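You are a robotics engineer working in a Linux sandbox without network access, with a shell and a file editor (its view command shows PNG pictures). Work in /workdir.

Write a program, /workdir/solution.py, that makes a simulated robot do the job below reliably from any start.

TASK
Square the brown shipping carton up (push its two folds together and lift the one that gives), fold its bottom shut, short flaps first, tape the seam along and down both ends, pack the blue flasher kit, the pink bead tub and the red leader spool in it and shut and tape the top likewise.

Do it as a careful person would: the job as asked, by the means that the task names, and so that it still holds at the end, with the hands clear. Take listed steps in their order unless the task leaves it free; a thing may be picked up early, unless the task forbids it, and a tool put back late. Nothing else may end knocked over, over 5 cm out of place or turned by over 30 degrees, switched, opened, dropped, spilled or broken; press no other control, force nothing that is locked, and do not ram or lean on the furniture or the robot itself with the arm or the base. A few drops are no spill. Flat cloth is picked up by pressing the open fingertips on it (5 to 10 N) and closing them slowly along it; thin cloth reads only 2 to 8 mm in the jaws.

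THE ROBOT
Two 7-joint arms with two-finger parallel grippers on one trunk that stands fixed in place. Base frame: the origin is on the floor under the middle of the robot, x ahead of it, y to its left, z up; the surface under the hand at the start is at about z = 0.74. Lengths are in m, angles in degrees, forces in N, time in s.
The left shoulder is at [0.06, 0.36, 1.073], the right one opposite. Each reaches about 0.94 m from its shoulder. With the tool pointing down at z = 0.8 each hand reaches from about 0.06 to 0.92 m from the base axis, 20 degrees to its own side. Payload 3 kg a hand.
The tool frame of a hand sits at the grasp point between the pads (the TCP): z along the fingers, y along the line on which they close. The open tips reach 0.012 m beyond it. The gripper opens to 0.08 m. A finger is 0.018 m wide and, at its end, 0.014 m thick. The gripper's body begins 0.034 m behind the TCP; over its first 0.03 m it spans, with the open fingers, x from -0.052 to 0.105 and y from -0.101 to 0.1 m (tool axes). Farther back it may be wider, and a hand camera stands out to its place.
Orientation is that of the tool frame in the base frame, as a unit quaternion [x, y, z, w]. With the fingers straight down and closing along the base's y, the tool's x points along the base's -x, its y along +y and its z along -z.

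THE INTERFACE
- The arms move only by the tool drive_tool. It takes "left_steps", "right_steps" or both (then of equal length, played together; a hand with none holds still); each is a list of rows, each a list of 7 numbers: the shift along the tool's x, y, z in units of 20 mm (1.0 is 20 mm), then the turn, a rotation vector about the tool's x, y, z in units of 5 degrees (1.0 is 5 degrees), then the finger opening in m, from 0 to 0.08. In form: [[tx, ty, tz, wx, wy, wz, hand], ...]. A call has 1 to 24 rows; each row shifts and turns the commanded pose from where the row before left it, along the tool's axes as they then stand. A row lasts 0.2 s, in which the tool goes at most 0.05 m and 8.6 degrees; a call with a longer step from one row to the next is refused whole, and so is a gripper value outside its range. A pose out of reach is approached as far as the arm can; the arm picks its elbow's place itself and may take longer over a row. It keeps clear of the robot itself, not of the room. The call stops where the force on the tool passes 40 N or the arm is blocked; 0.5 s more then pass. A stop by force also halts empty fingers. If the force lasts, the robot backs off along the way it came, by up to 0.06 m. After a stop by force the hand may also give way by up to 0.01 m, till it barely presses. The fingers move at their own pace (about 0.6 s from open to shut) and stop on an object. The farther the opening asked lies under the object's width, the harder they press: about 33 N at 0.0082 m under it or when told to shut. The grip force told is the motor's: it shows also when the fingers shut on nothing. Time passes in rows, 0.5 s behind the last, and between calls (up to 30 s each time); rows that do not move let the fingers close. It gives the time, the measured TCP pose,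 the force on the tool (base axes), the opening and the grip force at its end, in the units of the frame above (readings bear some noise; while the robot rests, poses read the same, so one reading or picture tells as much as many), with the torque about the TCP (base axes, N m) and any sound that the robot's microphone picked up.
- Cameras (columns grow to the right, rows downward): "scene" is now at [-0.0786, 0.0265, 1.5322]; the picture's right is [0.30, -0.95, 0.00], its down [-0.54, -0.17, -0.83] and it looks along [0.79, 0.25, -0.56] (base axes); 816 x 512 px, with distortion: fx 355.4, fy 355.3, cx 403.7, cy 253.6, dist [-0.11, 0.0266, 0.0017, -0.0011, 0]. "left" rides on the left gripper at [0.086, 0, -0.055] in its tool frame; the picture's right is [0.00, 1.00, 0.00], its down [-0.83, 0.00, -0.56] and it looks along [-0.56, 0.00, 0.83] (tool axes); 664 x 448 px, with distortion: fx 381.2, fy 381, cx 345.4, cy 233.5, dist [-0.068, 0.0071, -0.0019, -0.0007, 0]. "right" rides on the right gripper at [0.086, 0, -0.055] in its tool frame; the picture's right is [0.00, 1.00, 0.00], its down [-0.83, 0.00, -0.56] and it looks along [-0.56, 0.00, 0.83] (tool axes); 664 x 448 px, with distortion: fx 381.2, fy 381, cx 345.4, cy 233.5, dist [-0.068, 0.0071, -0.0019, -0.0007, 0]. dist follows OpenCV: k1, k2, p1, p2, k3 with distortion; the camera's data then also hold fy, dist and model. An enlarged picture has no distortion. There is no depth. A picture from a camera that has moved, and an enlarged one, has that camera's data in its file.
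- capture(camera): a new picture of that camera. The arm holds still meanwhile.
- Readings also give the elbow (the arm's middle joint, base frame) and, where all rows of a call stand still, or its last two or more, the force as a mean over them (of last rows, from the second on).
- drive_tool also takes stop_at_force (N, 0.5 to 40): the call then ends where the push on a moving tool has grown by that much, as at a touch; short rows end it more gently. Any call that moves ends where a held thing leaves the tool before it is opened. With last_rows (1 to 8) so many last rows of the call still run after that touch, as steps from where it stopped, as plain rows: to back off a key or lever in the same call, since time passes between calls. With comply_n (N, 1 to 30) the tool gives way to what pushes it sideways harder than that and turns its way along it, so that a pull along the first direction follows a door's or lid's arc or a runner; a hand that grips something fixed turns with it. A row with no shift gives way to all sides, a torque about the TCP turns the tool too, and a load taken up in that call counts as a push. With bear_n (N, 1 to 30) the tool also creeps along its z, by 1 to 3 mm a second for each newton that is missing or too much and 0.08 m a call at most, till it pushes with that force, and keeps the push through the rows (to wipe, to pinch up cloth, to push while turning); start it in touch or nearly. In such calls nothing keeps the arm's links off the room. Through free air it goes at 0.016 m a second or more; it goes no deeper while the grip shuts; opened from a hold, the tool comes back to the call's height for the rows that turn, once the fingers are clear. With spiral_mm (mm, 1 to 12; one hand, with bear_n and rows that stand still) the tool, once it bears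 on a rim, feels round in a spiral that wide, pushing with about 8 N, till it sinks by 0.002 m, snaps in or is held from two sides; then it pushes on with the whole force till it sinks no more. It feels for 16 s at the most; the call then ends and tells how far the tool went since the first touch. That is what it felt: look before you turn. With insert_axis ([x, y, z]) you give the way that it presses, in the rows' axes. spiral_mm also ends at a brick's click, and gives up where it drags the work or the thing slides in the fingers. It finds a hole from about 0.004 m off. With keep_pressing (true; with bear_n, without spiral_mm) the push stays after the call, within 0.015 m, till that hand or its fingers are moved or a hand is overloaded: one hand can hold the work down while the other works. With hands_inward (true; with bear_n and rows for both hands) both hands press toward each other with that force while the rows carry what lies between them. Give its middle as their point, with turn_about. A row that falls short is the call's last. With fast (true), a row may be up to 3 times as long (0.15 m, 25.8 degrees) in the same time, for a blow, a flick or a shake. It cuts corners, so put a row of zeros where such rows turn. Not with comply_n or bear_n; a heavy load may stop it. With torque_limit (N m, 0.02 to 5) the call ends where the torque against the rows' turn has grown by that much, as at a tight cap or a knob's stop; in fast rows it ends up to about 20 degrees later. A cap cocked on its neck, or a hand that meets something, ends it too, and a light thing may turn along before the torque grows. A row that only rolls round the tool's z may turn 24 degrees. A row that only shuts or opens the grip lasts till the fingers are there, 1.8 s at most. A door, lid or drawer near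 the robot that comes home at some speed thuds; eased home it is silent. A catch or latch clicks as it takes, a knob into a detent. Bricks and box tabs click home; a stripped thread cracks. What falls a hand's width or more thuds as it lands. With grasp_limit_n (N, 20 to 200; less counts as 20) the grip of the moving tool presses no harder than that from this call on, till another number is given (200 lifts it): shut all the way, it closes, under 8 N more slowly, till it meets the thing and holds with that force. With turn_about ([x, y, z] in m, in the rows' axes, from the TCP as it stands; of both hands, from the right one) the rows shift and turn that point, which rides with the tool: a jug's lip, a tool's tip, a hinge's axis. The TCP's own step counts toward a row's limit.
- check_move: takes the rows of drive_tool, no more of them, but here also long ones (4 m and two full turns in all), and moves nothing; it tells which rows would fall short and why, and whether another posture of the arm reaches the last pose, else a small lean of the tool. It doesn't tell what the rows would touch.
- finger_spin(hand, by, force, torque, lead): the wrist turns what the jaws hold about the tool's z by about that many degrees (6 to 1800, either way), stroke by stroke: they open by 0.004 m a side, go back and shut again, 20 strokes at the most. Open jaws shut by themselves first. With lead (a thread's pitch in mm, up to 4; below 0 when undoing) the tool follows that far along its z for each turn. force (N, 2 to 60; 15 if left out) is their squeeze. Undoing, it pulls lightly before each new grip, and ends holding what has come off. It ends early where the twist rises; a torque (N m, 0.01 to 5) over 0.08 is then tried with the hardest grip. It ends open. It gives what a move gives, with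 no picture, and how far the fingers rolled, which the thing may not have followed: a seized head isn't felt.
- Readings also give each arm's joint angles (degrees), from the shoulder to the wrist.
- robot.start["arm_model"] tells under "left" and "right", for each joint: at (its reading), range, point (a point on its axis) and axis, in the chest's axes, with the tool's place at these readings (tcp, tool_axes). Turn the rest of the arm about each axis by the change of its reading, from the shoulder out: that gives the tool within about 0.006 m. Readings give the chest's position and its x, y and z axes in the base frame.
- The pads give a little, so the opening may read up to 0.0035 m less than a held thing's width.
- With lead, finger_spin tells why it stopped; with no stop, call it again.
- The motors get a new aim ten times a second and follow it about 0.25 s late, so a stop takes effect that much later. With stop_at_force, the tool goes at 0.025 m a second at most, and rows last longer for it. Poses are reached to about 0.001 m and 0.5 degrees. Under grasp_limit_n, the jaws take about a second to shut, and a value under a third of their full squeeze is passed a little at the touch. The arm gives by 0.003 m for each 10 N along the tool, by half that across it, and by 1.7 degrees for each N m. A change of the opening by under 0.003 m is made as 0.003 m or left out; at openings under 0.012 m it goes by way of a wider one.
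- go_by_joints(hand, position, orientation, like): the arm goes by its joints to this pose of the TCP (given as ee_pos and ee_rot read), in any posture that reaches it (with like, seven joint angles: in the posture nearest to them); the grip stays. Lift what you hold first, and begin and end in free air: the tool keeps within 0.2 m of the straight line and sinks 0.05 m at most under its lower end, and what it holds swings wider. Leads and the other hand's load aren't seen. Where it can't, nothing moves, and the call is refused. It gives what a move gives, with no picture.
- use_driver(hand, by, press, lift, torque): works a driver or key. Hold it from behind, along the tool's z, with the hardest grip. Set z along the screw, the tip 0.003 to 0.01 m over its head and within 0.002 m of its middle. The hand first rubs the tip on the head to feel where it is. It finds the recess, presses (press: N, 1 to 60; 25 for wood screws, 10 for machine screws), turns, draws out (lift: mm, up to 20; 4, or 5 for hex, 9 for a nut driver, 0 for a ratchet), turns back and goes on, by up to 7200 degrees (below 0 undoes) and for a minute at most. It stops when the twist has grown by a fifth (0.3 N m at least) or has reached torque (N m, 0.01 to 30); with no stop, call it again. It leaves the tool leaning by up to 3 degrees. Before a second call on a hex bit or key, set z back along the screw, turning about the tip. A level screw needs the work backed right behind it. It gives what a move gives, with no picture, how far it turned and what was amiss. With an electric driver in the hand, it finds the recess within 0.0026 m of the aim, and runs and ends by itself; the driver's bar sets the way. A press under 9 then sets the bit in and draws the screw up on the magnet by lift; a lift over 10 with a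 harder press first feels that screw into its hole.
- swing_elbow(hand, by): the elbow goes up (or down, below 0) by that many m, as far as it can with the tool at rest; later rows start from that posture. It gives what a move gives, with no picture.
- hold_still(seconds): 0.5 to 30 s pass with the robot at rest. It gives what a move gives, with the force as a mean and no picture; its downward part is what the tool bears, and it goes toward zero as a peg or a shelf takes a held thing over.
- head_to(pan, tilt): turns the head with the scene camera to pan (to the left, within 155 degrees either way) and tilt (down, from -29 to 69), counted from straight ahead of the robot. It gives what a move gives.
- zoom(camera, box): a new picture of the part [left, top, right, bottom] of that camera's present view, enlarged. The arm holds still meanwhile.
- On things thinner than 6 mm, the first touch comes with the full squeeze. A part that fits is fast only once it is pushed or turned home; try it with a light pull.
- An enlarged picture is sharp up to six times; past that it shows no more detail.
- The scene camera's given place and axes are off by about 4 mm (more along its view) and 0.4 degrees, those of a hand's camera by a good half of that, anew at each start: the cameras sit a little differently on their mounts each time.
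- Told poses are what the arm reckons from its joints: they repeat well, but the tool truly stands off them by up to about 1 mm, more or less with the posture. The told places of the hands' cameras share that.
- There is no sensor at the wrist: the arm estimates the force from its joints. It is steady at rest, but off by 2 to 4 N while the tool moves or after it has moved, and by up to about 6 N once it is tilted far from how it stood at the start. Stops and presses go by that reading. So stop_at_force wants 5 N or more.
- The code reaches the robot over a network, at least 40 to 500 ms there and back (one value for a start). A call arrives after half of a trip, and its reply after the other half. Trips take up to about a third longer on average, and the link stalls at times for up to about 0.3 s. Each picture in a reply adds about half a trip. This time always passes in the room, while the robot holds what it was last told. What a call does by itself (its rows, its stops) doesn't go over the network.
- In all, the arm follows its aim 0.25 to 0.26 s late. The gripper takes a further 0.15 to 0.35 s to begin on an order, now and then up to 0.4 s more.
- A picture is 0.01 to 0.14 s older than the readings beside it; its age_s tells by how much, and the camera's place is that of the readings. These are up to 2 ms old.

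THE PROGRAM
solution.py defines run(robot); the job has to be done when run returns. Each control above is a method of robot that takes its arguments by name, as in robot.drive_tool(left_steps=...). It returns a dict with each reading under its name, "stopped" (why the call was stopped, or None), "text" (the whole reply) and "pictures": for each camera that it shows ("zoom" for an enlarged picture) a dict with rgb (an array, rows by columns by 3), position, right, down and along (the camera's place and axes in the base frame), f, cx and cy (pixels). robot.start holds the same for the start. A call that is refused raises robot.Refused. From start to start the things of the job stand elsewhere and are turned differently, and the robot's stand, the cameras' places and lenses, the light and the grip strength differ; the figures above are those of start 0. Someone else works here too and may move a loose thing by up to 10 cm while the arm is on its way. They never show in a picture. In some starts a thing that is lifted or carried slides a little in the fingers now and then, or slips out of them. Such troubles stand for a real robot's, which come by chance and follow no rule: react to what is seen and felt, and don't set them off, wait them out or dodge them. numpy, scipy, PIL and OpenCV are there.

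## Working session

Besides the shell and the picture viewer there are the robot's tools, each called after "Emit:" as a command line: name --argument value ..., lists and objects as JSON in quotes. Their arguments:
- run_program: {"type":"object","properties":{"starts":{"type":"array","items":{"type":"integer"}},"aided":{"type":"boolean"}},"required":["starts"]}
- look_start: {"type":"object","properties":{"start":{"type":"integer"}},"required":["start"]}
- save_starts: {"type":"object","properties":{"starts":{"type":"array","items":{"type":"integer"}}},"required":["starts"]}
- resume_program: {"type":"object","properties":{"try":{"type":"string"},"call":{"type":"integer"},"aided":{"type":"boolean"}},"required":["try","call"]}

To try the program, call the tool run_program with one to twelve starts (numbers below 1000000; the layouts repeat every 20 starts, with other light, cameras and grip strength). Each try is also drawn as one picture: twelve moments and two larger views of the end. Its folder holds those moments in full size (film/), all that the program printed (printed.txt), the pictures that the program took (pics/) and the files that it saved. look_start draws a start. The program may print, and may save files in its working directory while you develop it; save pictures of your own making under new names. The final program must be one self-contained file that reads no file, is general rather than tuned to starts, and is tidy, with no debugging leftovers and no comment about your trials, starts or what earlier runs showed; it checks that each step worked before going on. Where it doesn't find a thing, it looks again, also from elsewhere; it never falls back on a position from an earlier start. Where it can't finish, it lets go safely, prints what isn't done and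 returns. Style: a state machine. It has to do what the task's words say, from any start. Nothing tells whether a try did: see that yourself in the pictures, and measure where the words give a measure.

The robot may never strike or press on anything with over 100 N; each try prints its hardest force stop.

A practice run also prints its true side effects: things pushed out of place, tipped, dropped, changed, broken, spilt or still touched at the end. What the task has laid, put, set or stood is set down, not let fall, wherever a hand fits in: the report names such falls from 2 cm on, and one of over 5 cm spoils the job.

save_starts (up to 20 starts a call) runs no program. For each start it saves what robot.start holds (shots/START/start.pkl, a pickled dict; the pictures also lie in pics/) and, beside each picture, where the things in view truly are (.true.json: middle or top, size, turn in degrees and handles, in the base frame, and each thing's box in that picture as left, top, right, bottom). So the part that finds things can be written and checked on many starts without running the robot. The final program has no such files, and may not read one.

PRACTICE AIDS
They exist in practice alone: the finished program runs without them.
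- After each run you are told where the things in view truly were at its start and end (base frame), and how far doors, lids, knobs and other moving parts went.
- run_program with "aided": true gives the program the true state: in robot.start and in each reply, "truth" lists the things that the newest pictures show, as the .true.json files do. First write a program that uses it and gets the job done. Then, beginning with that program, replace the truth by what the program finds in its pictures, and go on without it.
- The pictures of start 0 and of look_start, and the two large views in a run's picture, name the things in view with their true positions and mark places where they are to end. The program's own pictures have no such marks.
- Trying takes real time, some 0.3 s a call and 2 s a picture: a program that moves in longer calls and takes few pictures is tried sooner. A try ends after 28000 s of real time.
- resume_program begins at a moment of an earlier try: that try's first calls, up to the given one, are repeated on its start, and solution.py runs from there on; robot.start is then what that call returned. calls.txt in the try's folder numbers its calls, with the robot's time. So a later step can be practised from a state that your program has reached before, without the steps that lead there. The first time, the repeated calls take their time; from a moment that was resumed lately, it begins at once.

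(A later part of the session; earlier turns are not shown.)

```bash
cd /workdir; cat src/c_skills.py
```

```text
# ---------------------------------------------------------------- handling the carton

def steps(start, end, size):
    """Values from just after start to end, at most size apart."""
    return np.linspace(start, end, math.ceil(abs(end - start) / size) + 1)[1:]


def raised(pose, by):
    return (pose[0] + by * Z, *pose[1:])


def press(arms, hand, pose, force, deepest=0.02):
    """Lower the hand along pose(depth) until it bears down with that force; tells the depth."""
    depth, free = 0.0, min(arms.force(hand)[2], 3)
    while (missing := force + free - arms.force(hand)[2]) > 1.5:
        depth += min(0.005, missing / 3000)
        if depth > deepest:
            raise Trouble("there is nothing to press on")
        arms.move(hand, pose(depth), step=0.003)
    return depth


def grasp(arms, hand, pose, width, force):
    """Go gently down around a thing of that width and shut the fingers on it."""
    if arms.move(hand, pose, step=0.005, stop_at_force=10):
        raise Trouble("something is under the fingers")
    arms.grip(hand, 0.0, grasp_limit_n=force)
    arms.wait(0.7)
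    if abs(arms.width(hand) - width) > 0.006:
        arms.grip(hand, min(0.08, arms.width(hand) + 0.02))
        raise Trouble("the fingers did not shut on what they should")


def drag(arms, flat, end):
    """Press the open left fingertips on the flat carton and draw it to another place."""
    def on(place, z):
        return place(-0.03, 0, 0.022 + z), tool(-Z, place.u), 0.07

    arms.go(left=on(flat, 0.13))
    arms.go(left=on(flat, 0.002), step=0.025)
    depth = press(arms, "left", lambda d: on(flat, 0.002 - d), 7)
    arms.go(left=[on(flat.toward(end, k), 0.002 - depth) for k in steps(0, 1, 0.06)])
    arms.go(left=on(end, 0.06))


def upper_crease(tube, angle):
    """The inside of the lying carton's upper right crease, when its short walls stand at that angle."""
    return tube(-INNER_L - 2 * INNER_W * cos(angle), 0, BOARD + 2 * INNER_W * sin(angle))


def corner_at(tube, point, tilt):
    """The open right hand across the creases, with the tip of its right finger at a point."""
    R = tool(leaning(tube.u, tilt), -tube.w)
    return point - R @ [0, -0.0175, 0.012], R, 0.035


def open_carton(arms, flat, skew, higher):
    """Push the two folds together, lift the right one and take it past square, so that the walls stay upright.

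    The folds only give when the fingertips push on them at the height of their creases.
    """
    u = flat.u

    def on_fold(side, angle, gap=None, z=0.0):
        inward = np.interp(angle, [8, 30, 84], [0.011, 0.004, 0.002]) if gap is None else -gap
        if side < 0:
            return corner_at(flat, upper_crease(flat, angle) + inward * u + (z + higher + np.interp(angle, [2, 8], [0, 0.002])) * Z, 10)
        R = tool(leaning(-u, np.interp(angle, [40, 58, 80], [7, 18, 33])), u)
        return flat(INNER_L - inward, 0, z + np.interp(angle, [40, 58, 80], [0.0048, 0.009, 0.016])) - R @ [-0.009, 0, 0.012], R, 0.04

    def on_top(angle, depth):
        return corner_at(flat, upper_crease(flat, angle) + 0.002 * u + (0.002 - depth) * Z, 4)

    start = skew if skew > 8 else 2
    arms.both(lambda s, z: on_fold(s, start, 0.012, z), [0.13, 0.04])
    if arms.both(lambda s, z: on_fold(s, start, 0.012, z), [0], step=0.007, stop_at_force=12):
        raise Trouble("the carton is under the fingers")
    arms.both(on_fold, [start], step=0.003)
    arms.go(right=on_fold(-1, max(start, 8)), step=0.003)
    arms.both(on_fold, [a for a in (*steps(8, 34, 1.5), *steps(34, 84, 2.5)) if a > start])
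    arms.go(right=on_top(84, 0), turn=2)
    depth = press(arms, "right", lambda d: on_top(84, d), 18)
    arms.go(left=[arms.shifted("left", 0.02 * u + 0.04 * Z), (flat(0.22, 0.03, 0.25), tool(-Z, u))])
    bend(arms, on_top, depth, 84, 133.5)


def bend(arms, on_top, depth, start, peak):
    """Take the walls to the peak angle with the hand that presses on the top, and let them come back."""
    def eased(angle):
        return on_top(angle, depth - np.interp(abs(angle - 90), [12, 32], [0, 0.005]))

    arms.go(right=[eased(a) for a in steps(start, peak, 3)])
    arms.wait(5)
    arms.go(right=[on_top(a, depth - 0.012) for a in steps(peak, 90, 4)])
    arms.go(right=arms.shifted("right", 0.08 * Z))


def square_up(arms, tube, skew, peak):
    """Bend the lying carton's walls to the peak angle by pressing on its top."""
    def on_top(angle, depth):
        return corner_at(tube, upper_crease(tube, angle) + (0.01 if peak > 90 else 0.165) * tube.u + (0.005 - depth) * Z, 0)

    arms.go(right=on_top(skew, -0.1))
    arms.go(right=on_top(skew, 0), step=0.025)
    depth = press(arms, "right", lambda d: on_top(skew, d), 16)
    bend(arms, on_top, depth, skew, peak)


def pinch(side, middle, u, half, tilt, lean):
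    """Shut fingers on an end wall, tipped toward it by tilt; lean turns the hand about the line between the hands."""
    w, out = np.cross(u, Z), side * u
    R = tool(leaning(w, lean) * cos(tilt) - out * sin(tilt), -w * cos(lean) - Z * sin(lean))
    return tip_on(R, middle + half * out, out) + 0.014 * sin(tilt) * leaning(w, lean), R, 0.0


def carry(arms, hold, shares, apart):
    """Take the carton by its end walls and move it: hold(side, share of the way, half gap) tells the hands' poses."""
    tight = OUT_L - 0.0025
    arms.both(lambda s, _: raised(hold(s, 0, apart), 0.07), [0])
    arms.both(lambda s, _: hold(s, 0, 0.128), [0])
    arms.both(lambda s, _: hold(s, 0, tight), [0], step=0.004)
    arms.both(lambda s, k: raised(hold(s, k, tight), min(0.002, 0.03 * k)), shares)
    arms.both(lambda s, _: hold(s, 1, tight), [0], step=0.002)
    arms.both(lambda s, _: hold(s, 1, 0.128), [0], step=0.005)
    arms.both(lambda s, _: raised(hold(s, 1, apart), 0.07), [0])


def tip_over(arms, grip, edge, end, turn, lean):
    """Tip the carton by a quarter turn over one of its lower edges, which glides to end meanwhile."""
    def hold(side, share, half):
        place = edge.toward(end, share)
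        Q = rot(Z, azimuth(place.u) - azimuth(edge.u)) @ rot(edge.u, turn * share)
        return pinch(side, place.at + Q @ (grip - edge.at), place.u, half, 65, lean - turn * share)

    carry(arms, hold, steps(0, 1, 0.03), 0.16)


def slide(arms, box, end, hinge):
    """Turn and slide the carton with its upper flaps folded in."""
    def hold(side, share, half):
        place = box.toward(end, share)
        return pinch(side, place(0, 0.035, hinge - 0.012), place.u, half, *((24, 14) if side > 0 else (18, -38)))

    carry(arms, hold, steps(0, 1, 0.05), 0.132)


def flap_push(R, crease, out, angle, radius, clear=0.0):
    """Shut fingers on the outside of a flap that stands at angle (inward from upright) on its crease."""
    normal = out * cos(angle) + Z * sin(angle)
    point = crease + radius * (Z * cos(angle) - out * sin(angle)) + (BOARD / 2 + clear) * normal
    return tip_on(R, point, normal), R, 0.0


def fold_short_flaps(arms, box, hinge):
    """Fold both short flaps in together, and well past level, so that they spring back less."""
    def push(side, angle, clear=0.0):
        R = tool(leaning(-side * box.u, np.interp(angle, [60, 90, 115], [45, 55, 45])), -box.w)
        return flap_push(R, box(side * HALF_L, -0.006 * side, hinge - SHORT_DROP), side * box.u, angle,
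                         np.interp(angle, [60, 90, 115], [0.06, 0.042, 0.034]), clear)

    arms.both(lambda s, _: (push(s, 0, 0.03)[0] + 0.07 * Z, *push(s, 0)[1:]), [0])
    arms.both(lambda s, _: push(s, 0, 0.012), [0])
    arms.both(push, [0, *steps(0, 60, 4)])
    arms.both(push, steps(60, 118, 4))
    arms.wait(5)
    arms.both(lambda s, a: push(s, a, 0.003), steps(118, 50, 6))
    arms.go(arms.shifted("left", 0.09 * Z + 0.05 * box.u), arms.shifted("right", 0.09 * Z - 0.05 * box.u))


def fold_long_flaps(arms, box, hinge, angles):
    """The right hand turns the far long flap in by its end, which also keeps the carton in place.

    The left hand holds the short flaps down until they are under that flap, and then folds the near one.
    """
    def by_end(angle, opening=0.0, back=0.0):
        up = Z * cos(angle) - box.w * sin(angle)
        R = tool(box.u * sin(80) - up * cos(80), up)
        return box(-0.1, HALF_W, hinge) + 0.055 * up - back * R[:, 2], R, opening

    def on_short_flaps(z, w=0.003):
        R = tool(leaning(box.w, 20), box.w)
        return box(0, w, hinge + z) - R @ [-0.009, 0, 0.012], R, 0.08

    def near(angle, clear=0.0):
        return flap_push(tool(leaning(box.w, 20), box.u), box(-0.02, -HALF_W, hinge), -box.w, angle, 0.063, clear)

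    def far(angle, clear=0.0):
        return flap_push(tool(leaning(box.u, 55), box.u), box(-0.09, HALF_W, hinge), box.w, angle, 0.06, clear)

    outside, start = np.clip(angles, -16, 38) - [10, 0]
    arms.go([on_short_flaps(0.2), on_short_flaps(0.11)], [raised(by_end(start, 0.06, 0.08), 0.08), by_end(start, 0.06, 0.05)])
    arms.go(right=by_end(start, 0.06), step=0.015)
    arms.grip("right", 0.0, grasp_limit_n=25)
    arms.wait(0.7)
    if arms.width("right") < 0.0008:
        raise Trouble("the fingers missed the far flap")
    arms.go(left=on_short_flaps(0.04))
    arms.go(left=on_short_flaps(-0.0075), step=0.006)
    arms.go(right=[by_end(a) for a in steps(start, 42, 4)])
    arms.go(left=on_short_flaps(0.008), step=0.005)
    arms.go(left=[on_short_flaps(0.033, -0.002), on_short_flaps(0.12, -0.05)])
    arms.go(right=[by_end(a) for a in steps(42, 60, 4)])
    arms.go(left=[raised(near(outside, 0.012), 0.06), near(outside, 0.012)])
    arms.go(left=[near(a) for a in steps(outside, 45, 4)])
    arms.go(left=[*(near(a) for a in steps(45, 90, 4)), near(90, -0.004)])
    arms.go(right=[by_end(a) for a in steps(60, 42, 6)])
    arms.grip("right", 0.025)
    arms.go(right=by_end(42, 0.025, 0.04), step=0.015)
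    arms.go(right=[raised(by_end(42, 0.0, 0.04), 0.05), raised(far(30, 0.005), 0.02), far(30, 0.005)])
    arms.go(right=[far(a) for a in steps(30, 90, 5)])
    arms.wait(5)
    arms.both(lambda s, a: (near if s > 0 else far)(a, 0.003), steps(90, 36, 6))
    arms.go(arms.shifted("left", 0.1 * Z - 0.03 * box.w), arms.shifted("right", 0.1 * Z - 0.05 * box.u))


def long_flap_hand(box, side):
    """Axes and outward direction for working both long flaps at once: the left hand has the near one."""
    return tool(leaning(-side * box.u, 20), side * box.u), -side * box.w


def spread_long_flaps(arms, box, hinge):
    """Bend both long flaps outward, so that a hand fits into the carton."""
    def push(side, angle, clear=0.0):
        R, out = long_flap_hand(box, side)
        normal = -out * cos(angle) + Z * sin(angle)
        point = box(0.025 * side, 0, hinge) + out * HALF_W + 0.06 * (Z * cos(angle) + out * sin(angle))
        return tip_on(R, point + (BOARD / 2 + clear) * normal, normal), R, 0.0

    arms.both(lambda s, _: (push(s, 0, 0.008)[0] + 0.07 * Z, *push(s, 0)[1:]), [0])
    arms.both(lambda s, _: push(s, 0, 0.008), [0])
    arms.both(push, steps(-4, 40, 4))
    arms.both(push, steps(40, 92, 4))
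    arms.wait(4)
    arms.both(lambda s, a: push(s, a, 0.003), steps(92, 30, 6))
    arms.go(arms.shifted("left", 0.1 * Z), arms.shifted("right", 0.1 * Z))


def raise_long_flaps(arms, box, hinge):
    """Push the spread long flaps back by their edges, until they stay about upright."""
    def push(side, angle, clear=0.0):
        R, out = long_flap_hand(box, side)
        edge = box(0.025 * side, 0, hinge) + out * (HALF_W + FLAP * sin(angle)) + Z * FLAP * cos(angle)
        return edge + out * (0.016 + clear) - 0.014 * Z - 0.012 * R[:, 2], R, 0.0

    arms.both(lambda s, _: (push(s, 65, 0.008)[0] + 0.1 * Z, *push(s, 0)[1:]), [0])
    arms.both(lambda s, _: push(s, 65, 0.008), [0])
    arms.both(push, steps(65, 0, 4))
    arms.both(lambda s, a: push(s, a, 0.004), steps(0, 40, 6))
    arms.go(arms.shifted("left", 0.08 * Z), arms.shifted("right", 0.08 * Z))


# ---------------------------------------------------------------- taping

def gun_axes(gun):
    return rot(Z, azimuth(gun.u))


GUN_HOLD = tool(leaning(X, 18), -X)  # the handle rests against the hand camera, so that the nose cannot droop


def gun_grasp(gun, z=0.0):
    return gun(z=GUN_HEIGHT + z) + gun_axes(gun) @ GUN_GRIP, gun_axes(gun) @ GUN_HOLD


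def take_gun(arms, gun, lift):
    grasp(arms, "right", gun_grasp(gun), GUN.width, 200)
    arms.go(right=gun_grasp(gun, lift), step=0.03)


def lay_gun(arms, end, lift, via):
    arms.go(right=[arms.shifted("right", max(0, gun_grasp(end, lift)[0][2] - arms.aim["right"][0][2]) * Z),
                   gun_grasp(via, lift), gun_grasp(end, 0.015)], step=0.03, turn=6)
    arms.go(right=gun_grasp(end), step=0.005)
    arms.grip("right", 0.05)
    arms.go(right=gun_grasp(end, 0.15))


def tape_seam(arms, box, hinge, firmer=0.0):
    """Roll the tape up one end wall, along the seam and down the other end wall, and cut it there.

    The roller is pressed on the walls by twisting the hand. A weak grip yields to that, so it has to go on twisting.
    """
    top, t, length = hinge + BOARD / 2, -box.u, 2 * OUT_L
    in_hand = GUN_ROLLER - GUN_GRIP
    twist = np.interp(arms.reading["right_grip_force"], [21, 26, 32], [15, 6, 0]) + firmer

    def gun(along, z, lean, twisted=0.0, aside=0.0):
        """The roller's middle from the seam's start; lean tips the handle back."""
        G = tool(box.w, t * sin(lean) - Z * cos(lean))
        return box(OUT_L - along, aside, top + z) - G @ in_hand, rot(box.w, -twisted) @ G @ GUN_HOLD, 0.0

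    def roll(*path, step=0.005, turn=2.0):
        arms.sounds.clear()
        arms.go(right=[gun(*p) for p in path], step=step, turn=turn)

    def on_both_flaps(z, opening):
        return box(-0.03, 0, top + 0.012 + z), tool(-Z, rot(Z, -10) @ t), opening

    def on_near_flap(z):
        R = tool(rot(box.w, -12) @ leaning(box.w, 27), -box.w)
        return box(0, -0.06, top + z) - R @ [0.009, 0, 0.012], R, 0.0

    arms.go(left=[on_both_flaps(0.2, 0.06), on_both_flaps(0.11, 0.06)])
    arms.go(left=on_both_flaps(0.06, 0.06))
    arms.go(left=on_both_flaps(0.02, 0.06), step=0.008)
    arms.go(left=[on_both_flaps(0.008, 0.035), on_both_flaps(-0.012, 0.035)], step=0.003)
    arms.go(right=[gun(0.01, 0.25 - top, 0, 0, 0.17), gun(-0.04, 0.03, 4, 0, 0.03), gun(-0.03, -TAPE_DOWN, 4)], step=0.03, turn=6)
    roll((-0.008, -TAPE_DOWN, 4), (-0.008, -TAPE_DOWN, 4, 3 + 0.4 * twist), (-0.008, 0.002, 4, 3.5 + twist), step=0.004, turn=1)
    clear = ROLLER_RADIUS + 0.006 + 0.0006 * twist
    roll((-0.008, clear - 0.008, 4, 3), (0.008, clear, 4))
    depth = press(arms, "right", lambda d: gun(0.008, clear - d, 4), 11, 0.03)
    in_hand = in_hand + (clear - depth - 0.0075) * X  # the gun does not always sit alike in the fingers
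    roll((0.03, 0.008, 0))
    p, R = arms.aim["left"]
    arms.go(left=[(p + 0.045 * Z, R), (p + 0.06 * Z - 0.09 * box.w, R), on_near_flap(0.04), on_near_flap(0.008)])
    arms.go(left=on_near_flap(-0.006), step=0.003)
    roll((0.12, 0.008, -10), (length - 0.03, 0.0065, -45), (length - 0.005, 0.006, -60), step=0.007, turn=4)
    wall, low = length + ROLLER_RADIUS - 0.004, -TAPE_DOWN + 0.0004 * twist
    roll((length + 0.005, 0.006, -60), (length + 0.014, 0.002, -60), (wall, -0.006, -60), (wall, -0.006, -60, -2 - 0.5 * twist), turn=1)
    roll((wall, low, -60, -2.5 - twist), step=0.004)
    for lean in (-50, -46, -42, -38, -34):
        roll((wall, low, lean, -2 - twist), turn=4)
        if "snap" in arms.sounds:
            break
    roll((wall, low, lean), (length + 0.05, -0.04, -35), step=0.01, turn=4)
    arms.go(on_near_flap(0.14), gun(length + 0.03, 0.05, -20, 0, 0.05), step=0.03, turn=6)


# ---------------------------------------------------------------- packing

PACK_TILT = 25
CARRY_HEIGHT = 0.21


def item_grasp(model, at, toward, z=0.0):
    """The left hand on a thing, tipped toward its camera's side so that the camera clears the carton's rim."""
    R = tool(leaning(toward, PACK_TILT), toward)
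    offset = 0.014 if model.radius > model.width / 2 else 0.0
    tips = 0.018 if model.stance == "rolling" else model.height - 0.017
    return at + offset * toward + (tips + z) * Z - 0.012 * R[:, 2], R


def grasp_directions(seen, views):
    """The ways to turn the hand for a thing, those with the most room for the fingers, the hand and the wrist first."""
    at, half = seen.place.at, seen.model.width / 2
    taken = ~bare_table(views) & (plan_view(views, MAT, 0)[1] > 0) & (GRID[..., 0] > table_corner(views)[0])
    tall = cv2.morphologyEx(taken.astype(np.uint8), cv2.MORPH_OPEN, np.ones((15, 15)))

    def cost(toward):
        hand = Place(at, toward)
        fingers = within(hand, (-0.02, 0.02), (-half - 0.026, half + 0.026)) & ~within(hand, (-1, 1), (-half - 0.008, half + 0.008))
        body = within(hand, (-0.09, 0.02), (-0.11, 0.11)) | within(hand, (-0.17, 0.1), (-0.05, 0.05))
        return 4 * taken[fingers].mean() + 4 * tall[body].mean() + (wrap(azimuth(toward) - 170) / 180) ** 2

    turns = range(0, 360, 15 if seen.model.stance == "upright" else 180)
    return sorted((heading(seen.pose[2] + turn) for turn in turns), key=cost)


def lower_item(arms, model, at, toward):
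    """Carry the thing in the left hand to a point, lower it until it rests, let it go and lift the hand out."""
    def above(z):
        return item_grasp(model, at, toward, z)

    high = above(TABLE + CARRY_HEIGHT - at[2])
    arms.go(left=[arms.shifted("left", max(0, high[0][2] - arms.aim["left"][0][2]) * Z), high], step=0.03)
    arms.go(left=above(0.08), step=0.015)
    arms.go(left=above(-0.003), step=0.005, stop_at_force=7)
    arms.grip("left", min(0.08, model.width + 0.016))
    arms.go(left=raised(high, 0.03), step=0.02)
```

```bash
cd /workdir; cat src/d_job.py; cat src/x_dev.py
```

```text
# ---------------------------------------------------------------- the job

class Bench:
    """Where each part of the job is done. It follows from the table's corner and from how far right the things to pack lie."""

    def __init__(self, front, right, things):
        y = np.clip(things - 0.28, -0.25, -0.11)
        work_y = max(y, np.interp(front, [0.295, 0.395], [-0.22, -0.16]))
        self.front = front
        self.flat = Place(spot(max(front + 0.15, 0.46), y), Y)
        self.work = Place(spot(max(front + 0.12, 0.45), work_y), Y)
        self.laid = Place(spot(max(front + 0.229, 0.579), work_y), Y)
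        self.taping = Place(spot(np.interp(front, [0.245, 0.395], [0.42, 0.525]), np.interp(front, [0.345, 0.395], [-0.21, -0.19])),
                            heading(np.interp(front, [0.245, 0.395], [45, 25])))
        self.gun = Place(spot(front + 0.15, max(y - 0.45, right + 0.05)), heading(-20))


class Job:
    """A state machine. Each state looks whether its aim is reached; if so it names the next state, if not it acts and comes again."""

    MOST_VISITS = 9
    MOST_STRIPS = 3
    SLOTS = dict(zip(ITEMS, (-0.002, -0.03, 0.03)))  # across the carton; the round things go on top of the kit

    def __init__(self, robot):
        self.arms = Arms(robot)
        self.eyes = Eyes(self.arms)
        self.earlier = [View(camera, picture) for camera, picture in robot.start["pictures"].items()]
        self.undone = ["square the carton up", "fold the bottom shut", "tape the bottom", *(f"pack the {name}" for name in ITEMS),
                       "fold the top shut", "tape the top", "put the tape gun back"]
        self.up = "bottom"         # the carton's side that is being shut
        self.strips = 0            # of tape on that side
        self.floor = 0.004         # the height in the carton at which the next thing comes to rest
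        self.bench = self.gun = self.gun_home = None
        self.put_down = {}         # for each hand, how it gets rid of what it holds
        self.visits = Counter()
        self.retries = 0           # earlier visits to the present state

    def run(self):
        state = self.survey
        while state:
            key = state.__name__, self.up, sum(step.startswith("pack") for step in self.undone)
            self.retries = self.visits[key]
            self.visits[key] += 1
            try:
                if self.retries >= self.MOST_VISITS:
                    raise Stuck(f"{state.__name__} keeps failing")
                state = state()
            except Trouble as trouble:
                print(f"{state.__name__}: {trouble}")
                self.let_go()
            except Stuck as reason:
                print(f"Giving up: {reason}")
                self.let_go()
                state = self.return_gun if self.gun_home and state != self.return_gun else None
        print("Not done: " + "; ".join(self.undone) if self.undone else "The carton is packed and taped.")

    # ------------------------------------------------------------ shared by the states

    def done(self, step):
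        self.undone = [s for s in self.undone if s != step]

    def let_go(self):
        """Set down what a hand holds, and draw the hands back along their fingers and up."""
        arms = self.arms
        for hand in HANDS:
            with suppress(Trouble):
                if arms.holds(hand):
                    self.put_down[hand]()
        for hand in HANDS:
            with suppress(Trouble):
                if arms.holds(hand):
                    arms.move(hand, arms.shifted(hand, (TABLE + 0.02 - arms.aim[hand][0][2]) * Z), step=0.005, stop_at_force=8)
                if arms.opening[hand] == 0 and arms.width(hand) > 0.0008:
                    arms.grip(hand, min(0.08, arms.width(hand) + 0.02))
        with suppress(Trouble):
            arms.go(**{h: arms.shifted(h, -0.03 * arms.aim[h][1][:, 2]) for h in HANDS}, step=0.015)
        arms.rise()

    def carton(self, *stances):
        return self.eyes.find("carton", [CARTON[stance] for stance in stances or [self.up]])

    def confirm(self, hand, seen, hover):
        """Look at a thing from just above it, for someone may have moved it meanwhile; tells where it is."""
        self.arms.move(hand, hover)
        now = sight(seen.model, [self.eyes.capture(hand)], seen.pose)
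        if now.fit < 0.5 or np.linalg.norm(now.place.at - seen.place.at) > 0.025:
            raise Trouble("the thing is no longer where it was")
        self.arms.move(hand, (hover[-1][0] + now.place.at - seen.place.at, hover[-1][1]))
        return now.place

    def find_gun(self):
        self.arms.go(right=(*gun_grasp(self.gun, 0.22), 0.08))
        views = [self.eyes.capture("right"), self.eyes.zoom(self.gun.at, 0.3)]
        seen = search([GUN], views) or self.eyes.find("tape gun", [GUN])
        self.gun = seen.place
        return seen

    def pick_gun(self, seen, lift):
        self.gun = self.confirm("right", seen, [(*gun_grasp(seen.place, z), 0.06) for z in (0.15, 0.045)])
        self.gun_home = self.gun_home or self.gun
        self.put_down["right"] = partial(lay_gun, self.arms, self.gun, lift, self.gun)
        take_gun(self.arms, self.gun, lift)

    def move_gun(self, seen, end):
        """Carry the gun just over the table, along its front edge."""
        self.pick_gun(seen, 0.015)
        via = Place(spot(self.bench.front + 0.16, np.clip(self.gun_home.at[1] - 0.09, *sorted((self.gun.at[1], end.at[1])))), heading(-5))
        lay_gun(self.arms, end, 0.015, via)
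        self.gun = end

    # ------------------------------------------------------------ states

    def survey(self):
        self.eyes.mounts = dict.fromkeys(CAMERAS, np.zeros(6))
        self.eyes.calibrate(self.carton("lying"), self.earlier)
        corner = table_corner(self.eyes.views + self.earlier)
        things = [self.eyes.find(name, models) for name, models in ITEMS.items()]
        self.gun = self.eyes.find("tape gun", [GUN]).place
        self.bench = Bench(*corner, min(np.vstack(seen.model.bodies(seen.pose))[:, 1].min() for seen in things))
        self.eyes.middle = self.bench.work.at
        return self.make_room

    def make_room(self):
        seen = self.find_gun()
        if seen.place.near(self.bench.gun, 0.03, 15):
            return self.draw_out
        self.move_gun(seen, self.bench.gun)
        return self.make_room

    def draw_out(self):
        flat = self.carton("lying").place
        if flat.near(self.bench.flat, 0.025, 8):
            return self.open_up
        drag(self.arms, flat, self.bench.flat)
        return self.draw_out

    def open_up(self):
        seen = self.carton("lying")
        if seen.skew > 55:
            return self.square
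        if seen.skew < 10 and not seen.place.near(self.bench.flat, 0.04, 12):
            return self.draw_out
        open_carton(self.arms, seen.place, seen.skew, (0, 0.0012, -0.0008)[self.retries % 3])
        return self.open_up

    def square(self):
        seen = self.carton("lying")
        if abs(seen.skew - 90) < (2.5 if self.retries < 4 else 5):
            return self.stand_up
        if seen.skew <= 55:
            return self.open_up
        square_up(self.arms, seen.place, seen.skew, min(134, 124 + 2 * (90 - seen.skew)) if seen.skew < 90 else 76)
        return self.square

    def stand_up(self):
        seen = self.carton("lying", "bottom")
        if seen.model.stance == "bottom":
            self.done("square the carton up")
            return self.fold_short
        if abs(seen.skew - 90) > 5:
            return self.square
        tube, work = seen.place, self.bench.work
        tip_over(self.arms, tube(-0.135 * cos(seen.skew) / sin(seen.skew), -0.035, 0.135), tube.shifted(WALL / 2 + FLAP - 0.001),
                 work.shifted(-OUT_W), 90, 10)
        return self.stand_up

    def fold_short(self):
        seen = self.carton()
        if min(seen.short_flaps) > 40:
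            return self.fold_long
        fold_short_flaps(self.arms, seen.place, HINGE[self.up])
        return self.fold_short

    def fold_long(self):
        seen = self.carton()
        if min(seen.short_flaps) < 35:
            return self.fold_short
        if min(seen.long_flaps) > 38:
            self.done(f"fold the {self.up} shut")
            return self.turn_for_tape
        if min(seen.long_flaps) < -30:
            raise_long_flaps(self.arms, seen.place, HINGE[self.up])
        else:
            fold_long_flaps(self.arms, seen.place, HINGE[self.up], seen.long_flaps)
        return self.fold_long

    def turn_for_tape(self):
        box = self.carton().place
        if box.near(self.bench.taping, 0.025, 7):
            return self.tape
        slide(self.arms, box, self.bench.taping, HINGE[self.up])
        return self.turn_for_tape

    def tape(self):
        box = self.carton().place
        if not box.near(self.bench.taping, 0.03, 9):
            return self.turn_for_tape
        seen = self.find_gun()
        if not seen.place.near(self.bench.gun, 0.08, 30):
            self.move_gun(seen, self.bench.gun)
            return self.tape
        self.pick_gun(seen, 0.24)
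        tape_seam(self.arms, box, HINGE[self.up], 5 * self.strips)
        self.strips += 1
        return self.lay_gun_aside

    def lay_gun_aside(self):
        if self.arms.holds("right"):
            self.gun = self.bench.gun
            lay_gun(self.arms, self.gun, 0.24, self.gun)
        elif not (seen := self.find_gun()).place.near(self.bench.gun, 0.04, 20):
            self.move_gun(seen, self.bench.gun)
        else:
            return self.turn_back
        return self.lay_gun_aside

    def turn_back(self):
        box, end = self.carton().place, self.bench.work
        if self.up == "top":
            end = Place(spot(end.at[0], max(end.at[1], self.gun_home.at[1] + 0.27)), Y)
        if box.near(end, 0.025, 7):
            return self.check_tape
        slide(self.arms, box, end, HINGE[self.up])
        return self.turn_back

    def check_tape(self):
        box = self.carton().place
        if max(tape_gaps(self.eyes.views, box, HINGE[self.up])) > 0.007:
            if self.strips >= self.MOST_STRIPS:
                raise Stuck("the tape does not stick all along")
            print(f"check_tape: the tape on the {self.up} has a gap")
            return self.turn_for_tape
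        self.done(f"tape the {self.up}")
        self.strips = 0
        return self.lay_down if self.up == "bottom" else self.return_gun

    def lay_down(self):
        seen = self.carton("bottom", "side")
        if seen.model.stance == "side":
            return self.set_upright
        tip_over(self.arms, seen.place(0, 0.055, 0.16), seen.place.shifted(-OUT_W), self.bench.laid, -90, -78)
        return self.lay_down

    def set_upright(self):
        seen = self.carton("side", "top")
        if seen.model.stance == "top":
            self.up = "top"
            return self.spread
        tip_over(self.arms, seen.place(0, 0.033, 0.135), seen.place.shifted(-WALL / 2 - BOARD / 2), self.bench.work.shifted(OUT_W), -90, -70)
        return self.set_upright

    def spread(self):
        seen = self.carton()
        if max(seen.long_flaps) < -35:
            return self.pack
        spread_long_flaps(self.arms, seen.place, HINGE["top"])
        return self.spread

    def pack(self):
        name = next((name for name in ITEMS if f"pack the {name}" in self.undone), None)
        if not name:
            return self.fold_short
        arms, box, models = self.arms, self.carton().place, ITEMS[name]
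        if not (seen := search(models, self.eyes.views)):
            arms.go(left=item_grasp(models[0], box.at, -box.w, 0.25))
            if shows_inside(self.eyes.capture("left"), box, models[0].marks):
                self.done(f"pack the {name}")
                self.floor = 0.004 + models[0].height
                return self.pack
            seen = self.eyes.find(name, models)
        model, at = seen.model, seen.place.at
        arms.go(left=item_grasp(model, at, -X, 0.25))
        views = [*self.eyes.views, self.eyes.capture("left")]
        for toward in grasp_directions(seen, views)[:6]:
            hover = [(*item_grasp(model, at, toward, z), min(0.08, model.width + 0.024)) for z in (0.2, 0.045)]
            if arms.reaches("left", [*hover, item_grasp(model, at, toward)]):
                break
        else:
            raise Stuck(f"the {name} is out of reach")
        place = self.confirm("left", seen, hover)
        if model.stance != "upright":
            toward = place.u * np.sign(place.u @ toward)
        self.put_down["left"] = partial(lower_item, arms, model, place.at, toward)
        grasp(arms, "left", item_grasp(model, place.at, toward), model.width, 20)
        slot = self.SLOTS[name]
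        lower_item(arms, model, box(0, slot, self.floor), box.w * np.sign(slot))
        view, bodies = self.eyes.capture("left"), model.bodies([*box(0, slot)[:2], azimuth(box.w)])
        if shows_inside(view, box, model.marks) or coverage(view, [b + self.floor * Z for b in bodies], model.colours) > 0.6:
            self.done(f"pack the {name}")
            self.floor = max(self.floor, 0.004 + model.height) if name == next(iter(ITEMS)) else self.floor
        return self.pack

    def return_gun(self):
        seen = self.find_gun()
        if not seen.place.near(self.gun_home, 0.02, 10):
            self.move_gun(seen, self.gun_home)
            return self.return_gun
        self.done("put the tape gun back")
        self.arms.rise()
        return None


def run(robot):
    Job(robot).run()


# ---------------------------------------------------------------- development only
import pickle, base64, traceback, time, sys
np.set_printoptions(precision=3, suppress=True, linewidth=220)
CN = 'brown shipping carton'
LOG = open('log.txt', 'w'); STATES = open('states.txt', 'w')
D = dict(n=0, truth={}, fresh=set(), job=None)
STATE_NAMES = 'survey make_room draw_out open_up square stand_up fold_short fold_long turn_for_tape tape lay_gun_aside turn_back check_tape lay_down set_upright spread pack return_gun'.split()
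STOP_AT = None; RESUME = None


def log(*a):
    print(*a, file=LOG, flush=True)


_print = print
def print(*a, **k):
    _print(*a, **k)
    if 'file' not in k: log('!!', D['n'], *a)


def brief(names=None):
    s = []
    for n in sorted(D['fresh']):
        t = D['truth'][n]
        if 'now' in t and abs(t['now']) > 2.5 and n[22:] not in ('back wall', 'right wall'): s.append(''.join(w[0] for w in n.split()[3:]) + '=%.0f' % t['now'])
        elif n == CN: s.append('C%s y%.0f t%.0f' % (t['centre'], t['yaw'], t['tilt']))
        elif n in (*ITEMS, 'red tape gun'): s.append('%s%s y%.0f t%.0f' % (n.split()[-1], t['centre'], t['yaw'], t['tilt']))
    return ' '.join(s)


_call = Arms.call
def call(self, name, **kw):
    k = len(self.sounds); D['n'] += 1
    r = _call(self, name, **kw)
    if r.get('truth'):
        D['fresh'] |= {t['name'] for t in r['truth']}; D['truth'].update({t['name']: t for t in r['truth']})
    if self.sounds[k:] or name == 'drive_tool' and any(f.name == 'tape_seam' for f in traceback.extract_stack()):
        log('    ', D['n'], where(), ''.join(s[0] if s in ('rip', 'snap') else ' %s ' % s for s in self.sounds[k:]), self.force('right').round(0), 'g%.0f' % self.reading['right_grip_force'])
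    if r.get('stopped') or 'out of reach' in r['text'] or 'fall short' in r['text']:
        log('  stop', D['n'], where(), (r.get('stopped') or '')[:110], [l[:150] for l in r['text'].split('\n') if 'out of reach' in l or 'fall short' in l], self.force('left').round(0), self.force('right').round(0), self.pose('left')[0], self.pose('right')[0])
    return r
Arms.call = call


def where():
    return '/'.join('%s:%d' % (f.name, f.lineno) for f in traceback.extract_stack() if f.name not in ('call', 'go', 'move', 'both', 'where', 'run', 'wrapped', 'roll') and f.filename == where.__code__.co_filename)


def show(s):
    return s and '%s %s %.2f' % (s.model.stance, (s.pose * np.r_[1000, 1000, np.ones(len(s.pose) - 2)]).round(0).astype(int), s.fit)


_search, _confirm_sight = search, sight
def search(models, views):
    t = time.process_time(); D['inner'] = True; s = _search(models, views); D['inner'] = False
    log('  seen', D['n'], show(s), '%.0fs' % (time.process_time() - t)); return s
def sight(model, views, pose):
    s = _confirm_sight(model, views, pose)
    if not D.get('inner'): log('  close', D['n'], show(s), brief())
    return s
_gaps = tape_gaps
def tape_gaps(*a):
    g = _gaps(*a); log('  gaps', np.array(g)); return g


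def pack_state(job, name):
    pl = lambda p: p and (p.at.tolist(), p.u.tolist())
    return base64.b64encode(pickle.dumps(dict(state=name, mounts={c: m.tolist() for c, m in job.eyes.mounts.items()}, undone=job.undone, up=job.up, strips=job.strips, floor=job.floor,
        bench=D.get('bench'), gun=pl(job.gun), home=pl(job.gun_home), opening=job.arms.opening))).decode()


_bench = Bench.__init__
def bench_init(self, *a):
    D['bench'] = [float(v) for v in a]; log('  bench', np.array(a)); _bench(self, *a)
Bench.__init__ = bench_init


def wrap_state(name):
    f = getattr(Job, name)
    def wrapped(self):
        if RESUME and name == 'survey':
            d = pickle.loads(base64.b64decode(RESUME)); pl = lambda p: p and Place(*map(np.array, p))
            self.eyes.mounts = {c: np.array(m) for c, m in d['mounts'].items()}; self.undone, self.up, self.strips, self.floor = d['undone'], d['up'], d['strips'], d['floor']
            self.bench = Bench(*d['bench']); self.gun, self.gun_home = pl(d['gun']), pl(d['home']); self.eyes.middle = self.bench.work.at; self.arms.opening = d['opening']
            return getattr(self, d['state'])
        if D['fresh']: log('  true', brief()); D['fresh'] = set()
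        log('--', name, self.up, 'call', D['n'], 't %.0f' % self.arms.reading['t'])
        _print(D['n'], name, pack_state(self, name), file=STATES, flush=True)
        if STOP_AT and STOP_AT == (name, self.up): return None
        return f(self)
    wrapped.__name__ = name
    setattr(Job, name, wrapped)
for _n in STATE_NAMES: wrap_state(_n)


class Proxy:
    def __init__(self, robot):
        self.r = robot; self.start = dict(robot.hold_still(seconds=0.5)); self.start['pictures'] = {}; D['n'] += 1
    def __getattr__(self, k): return getattr(self.r, k)


def run(robot):
    Job(Proxy(robot) if RESUME else robot).run()
    log('  true', brief())
```

```bash
cd /workdir; ls; cat k8.py; cat fake.py; cat scr.py
```

```text
dev
mk.sh
pics
runs
shots
solution.py
src
src_gen_backup
start0cat: k8.py: No such file or directory
cat: fake.py: No such file or directory
cat: scr.py: No such file or directory
```

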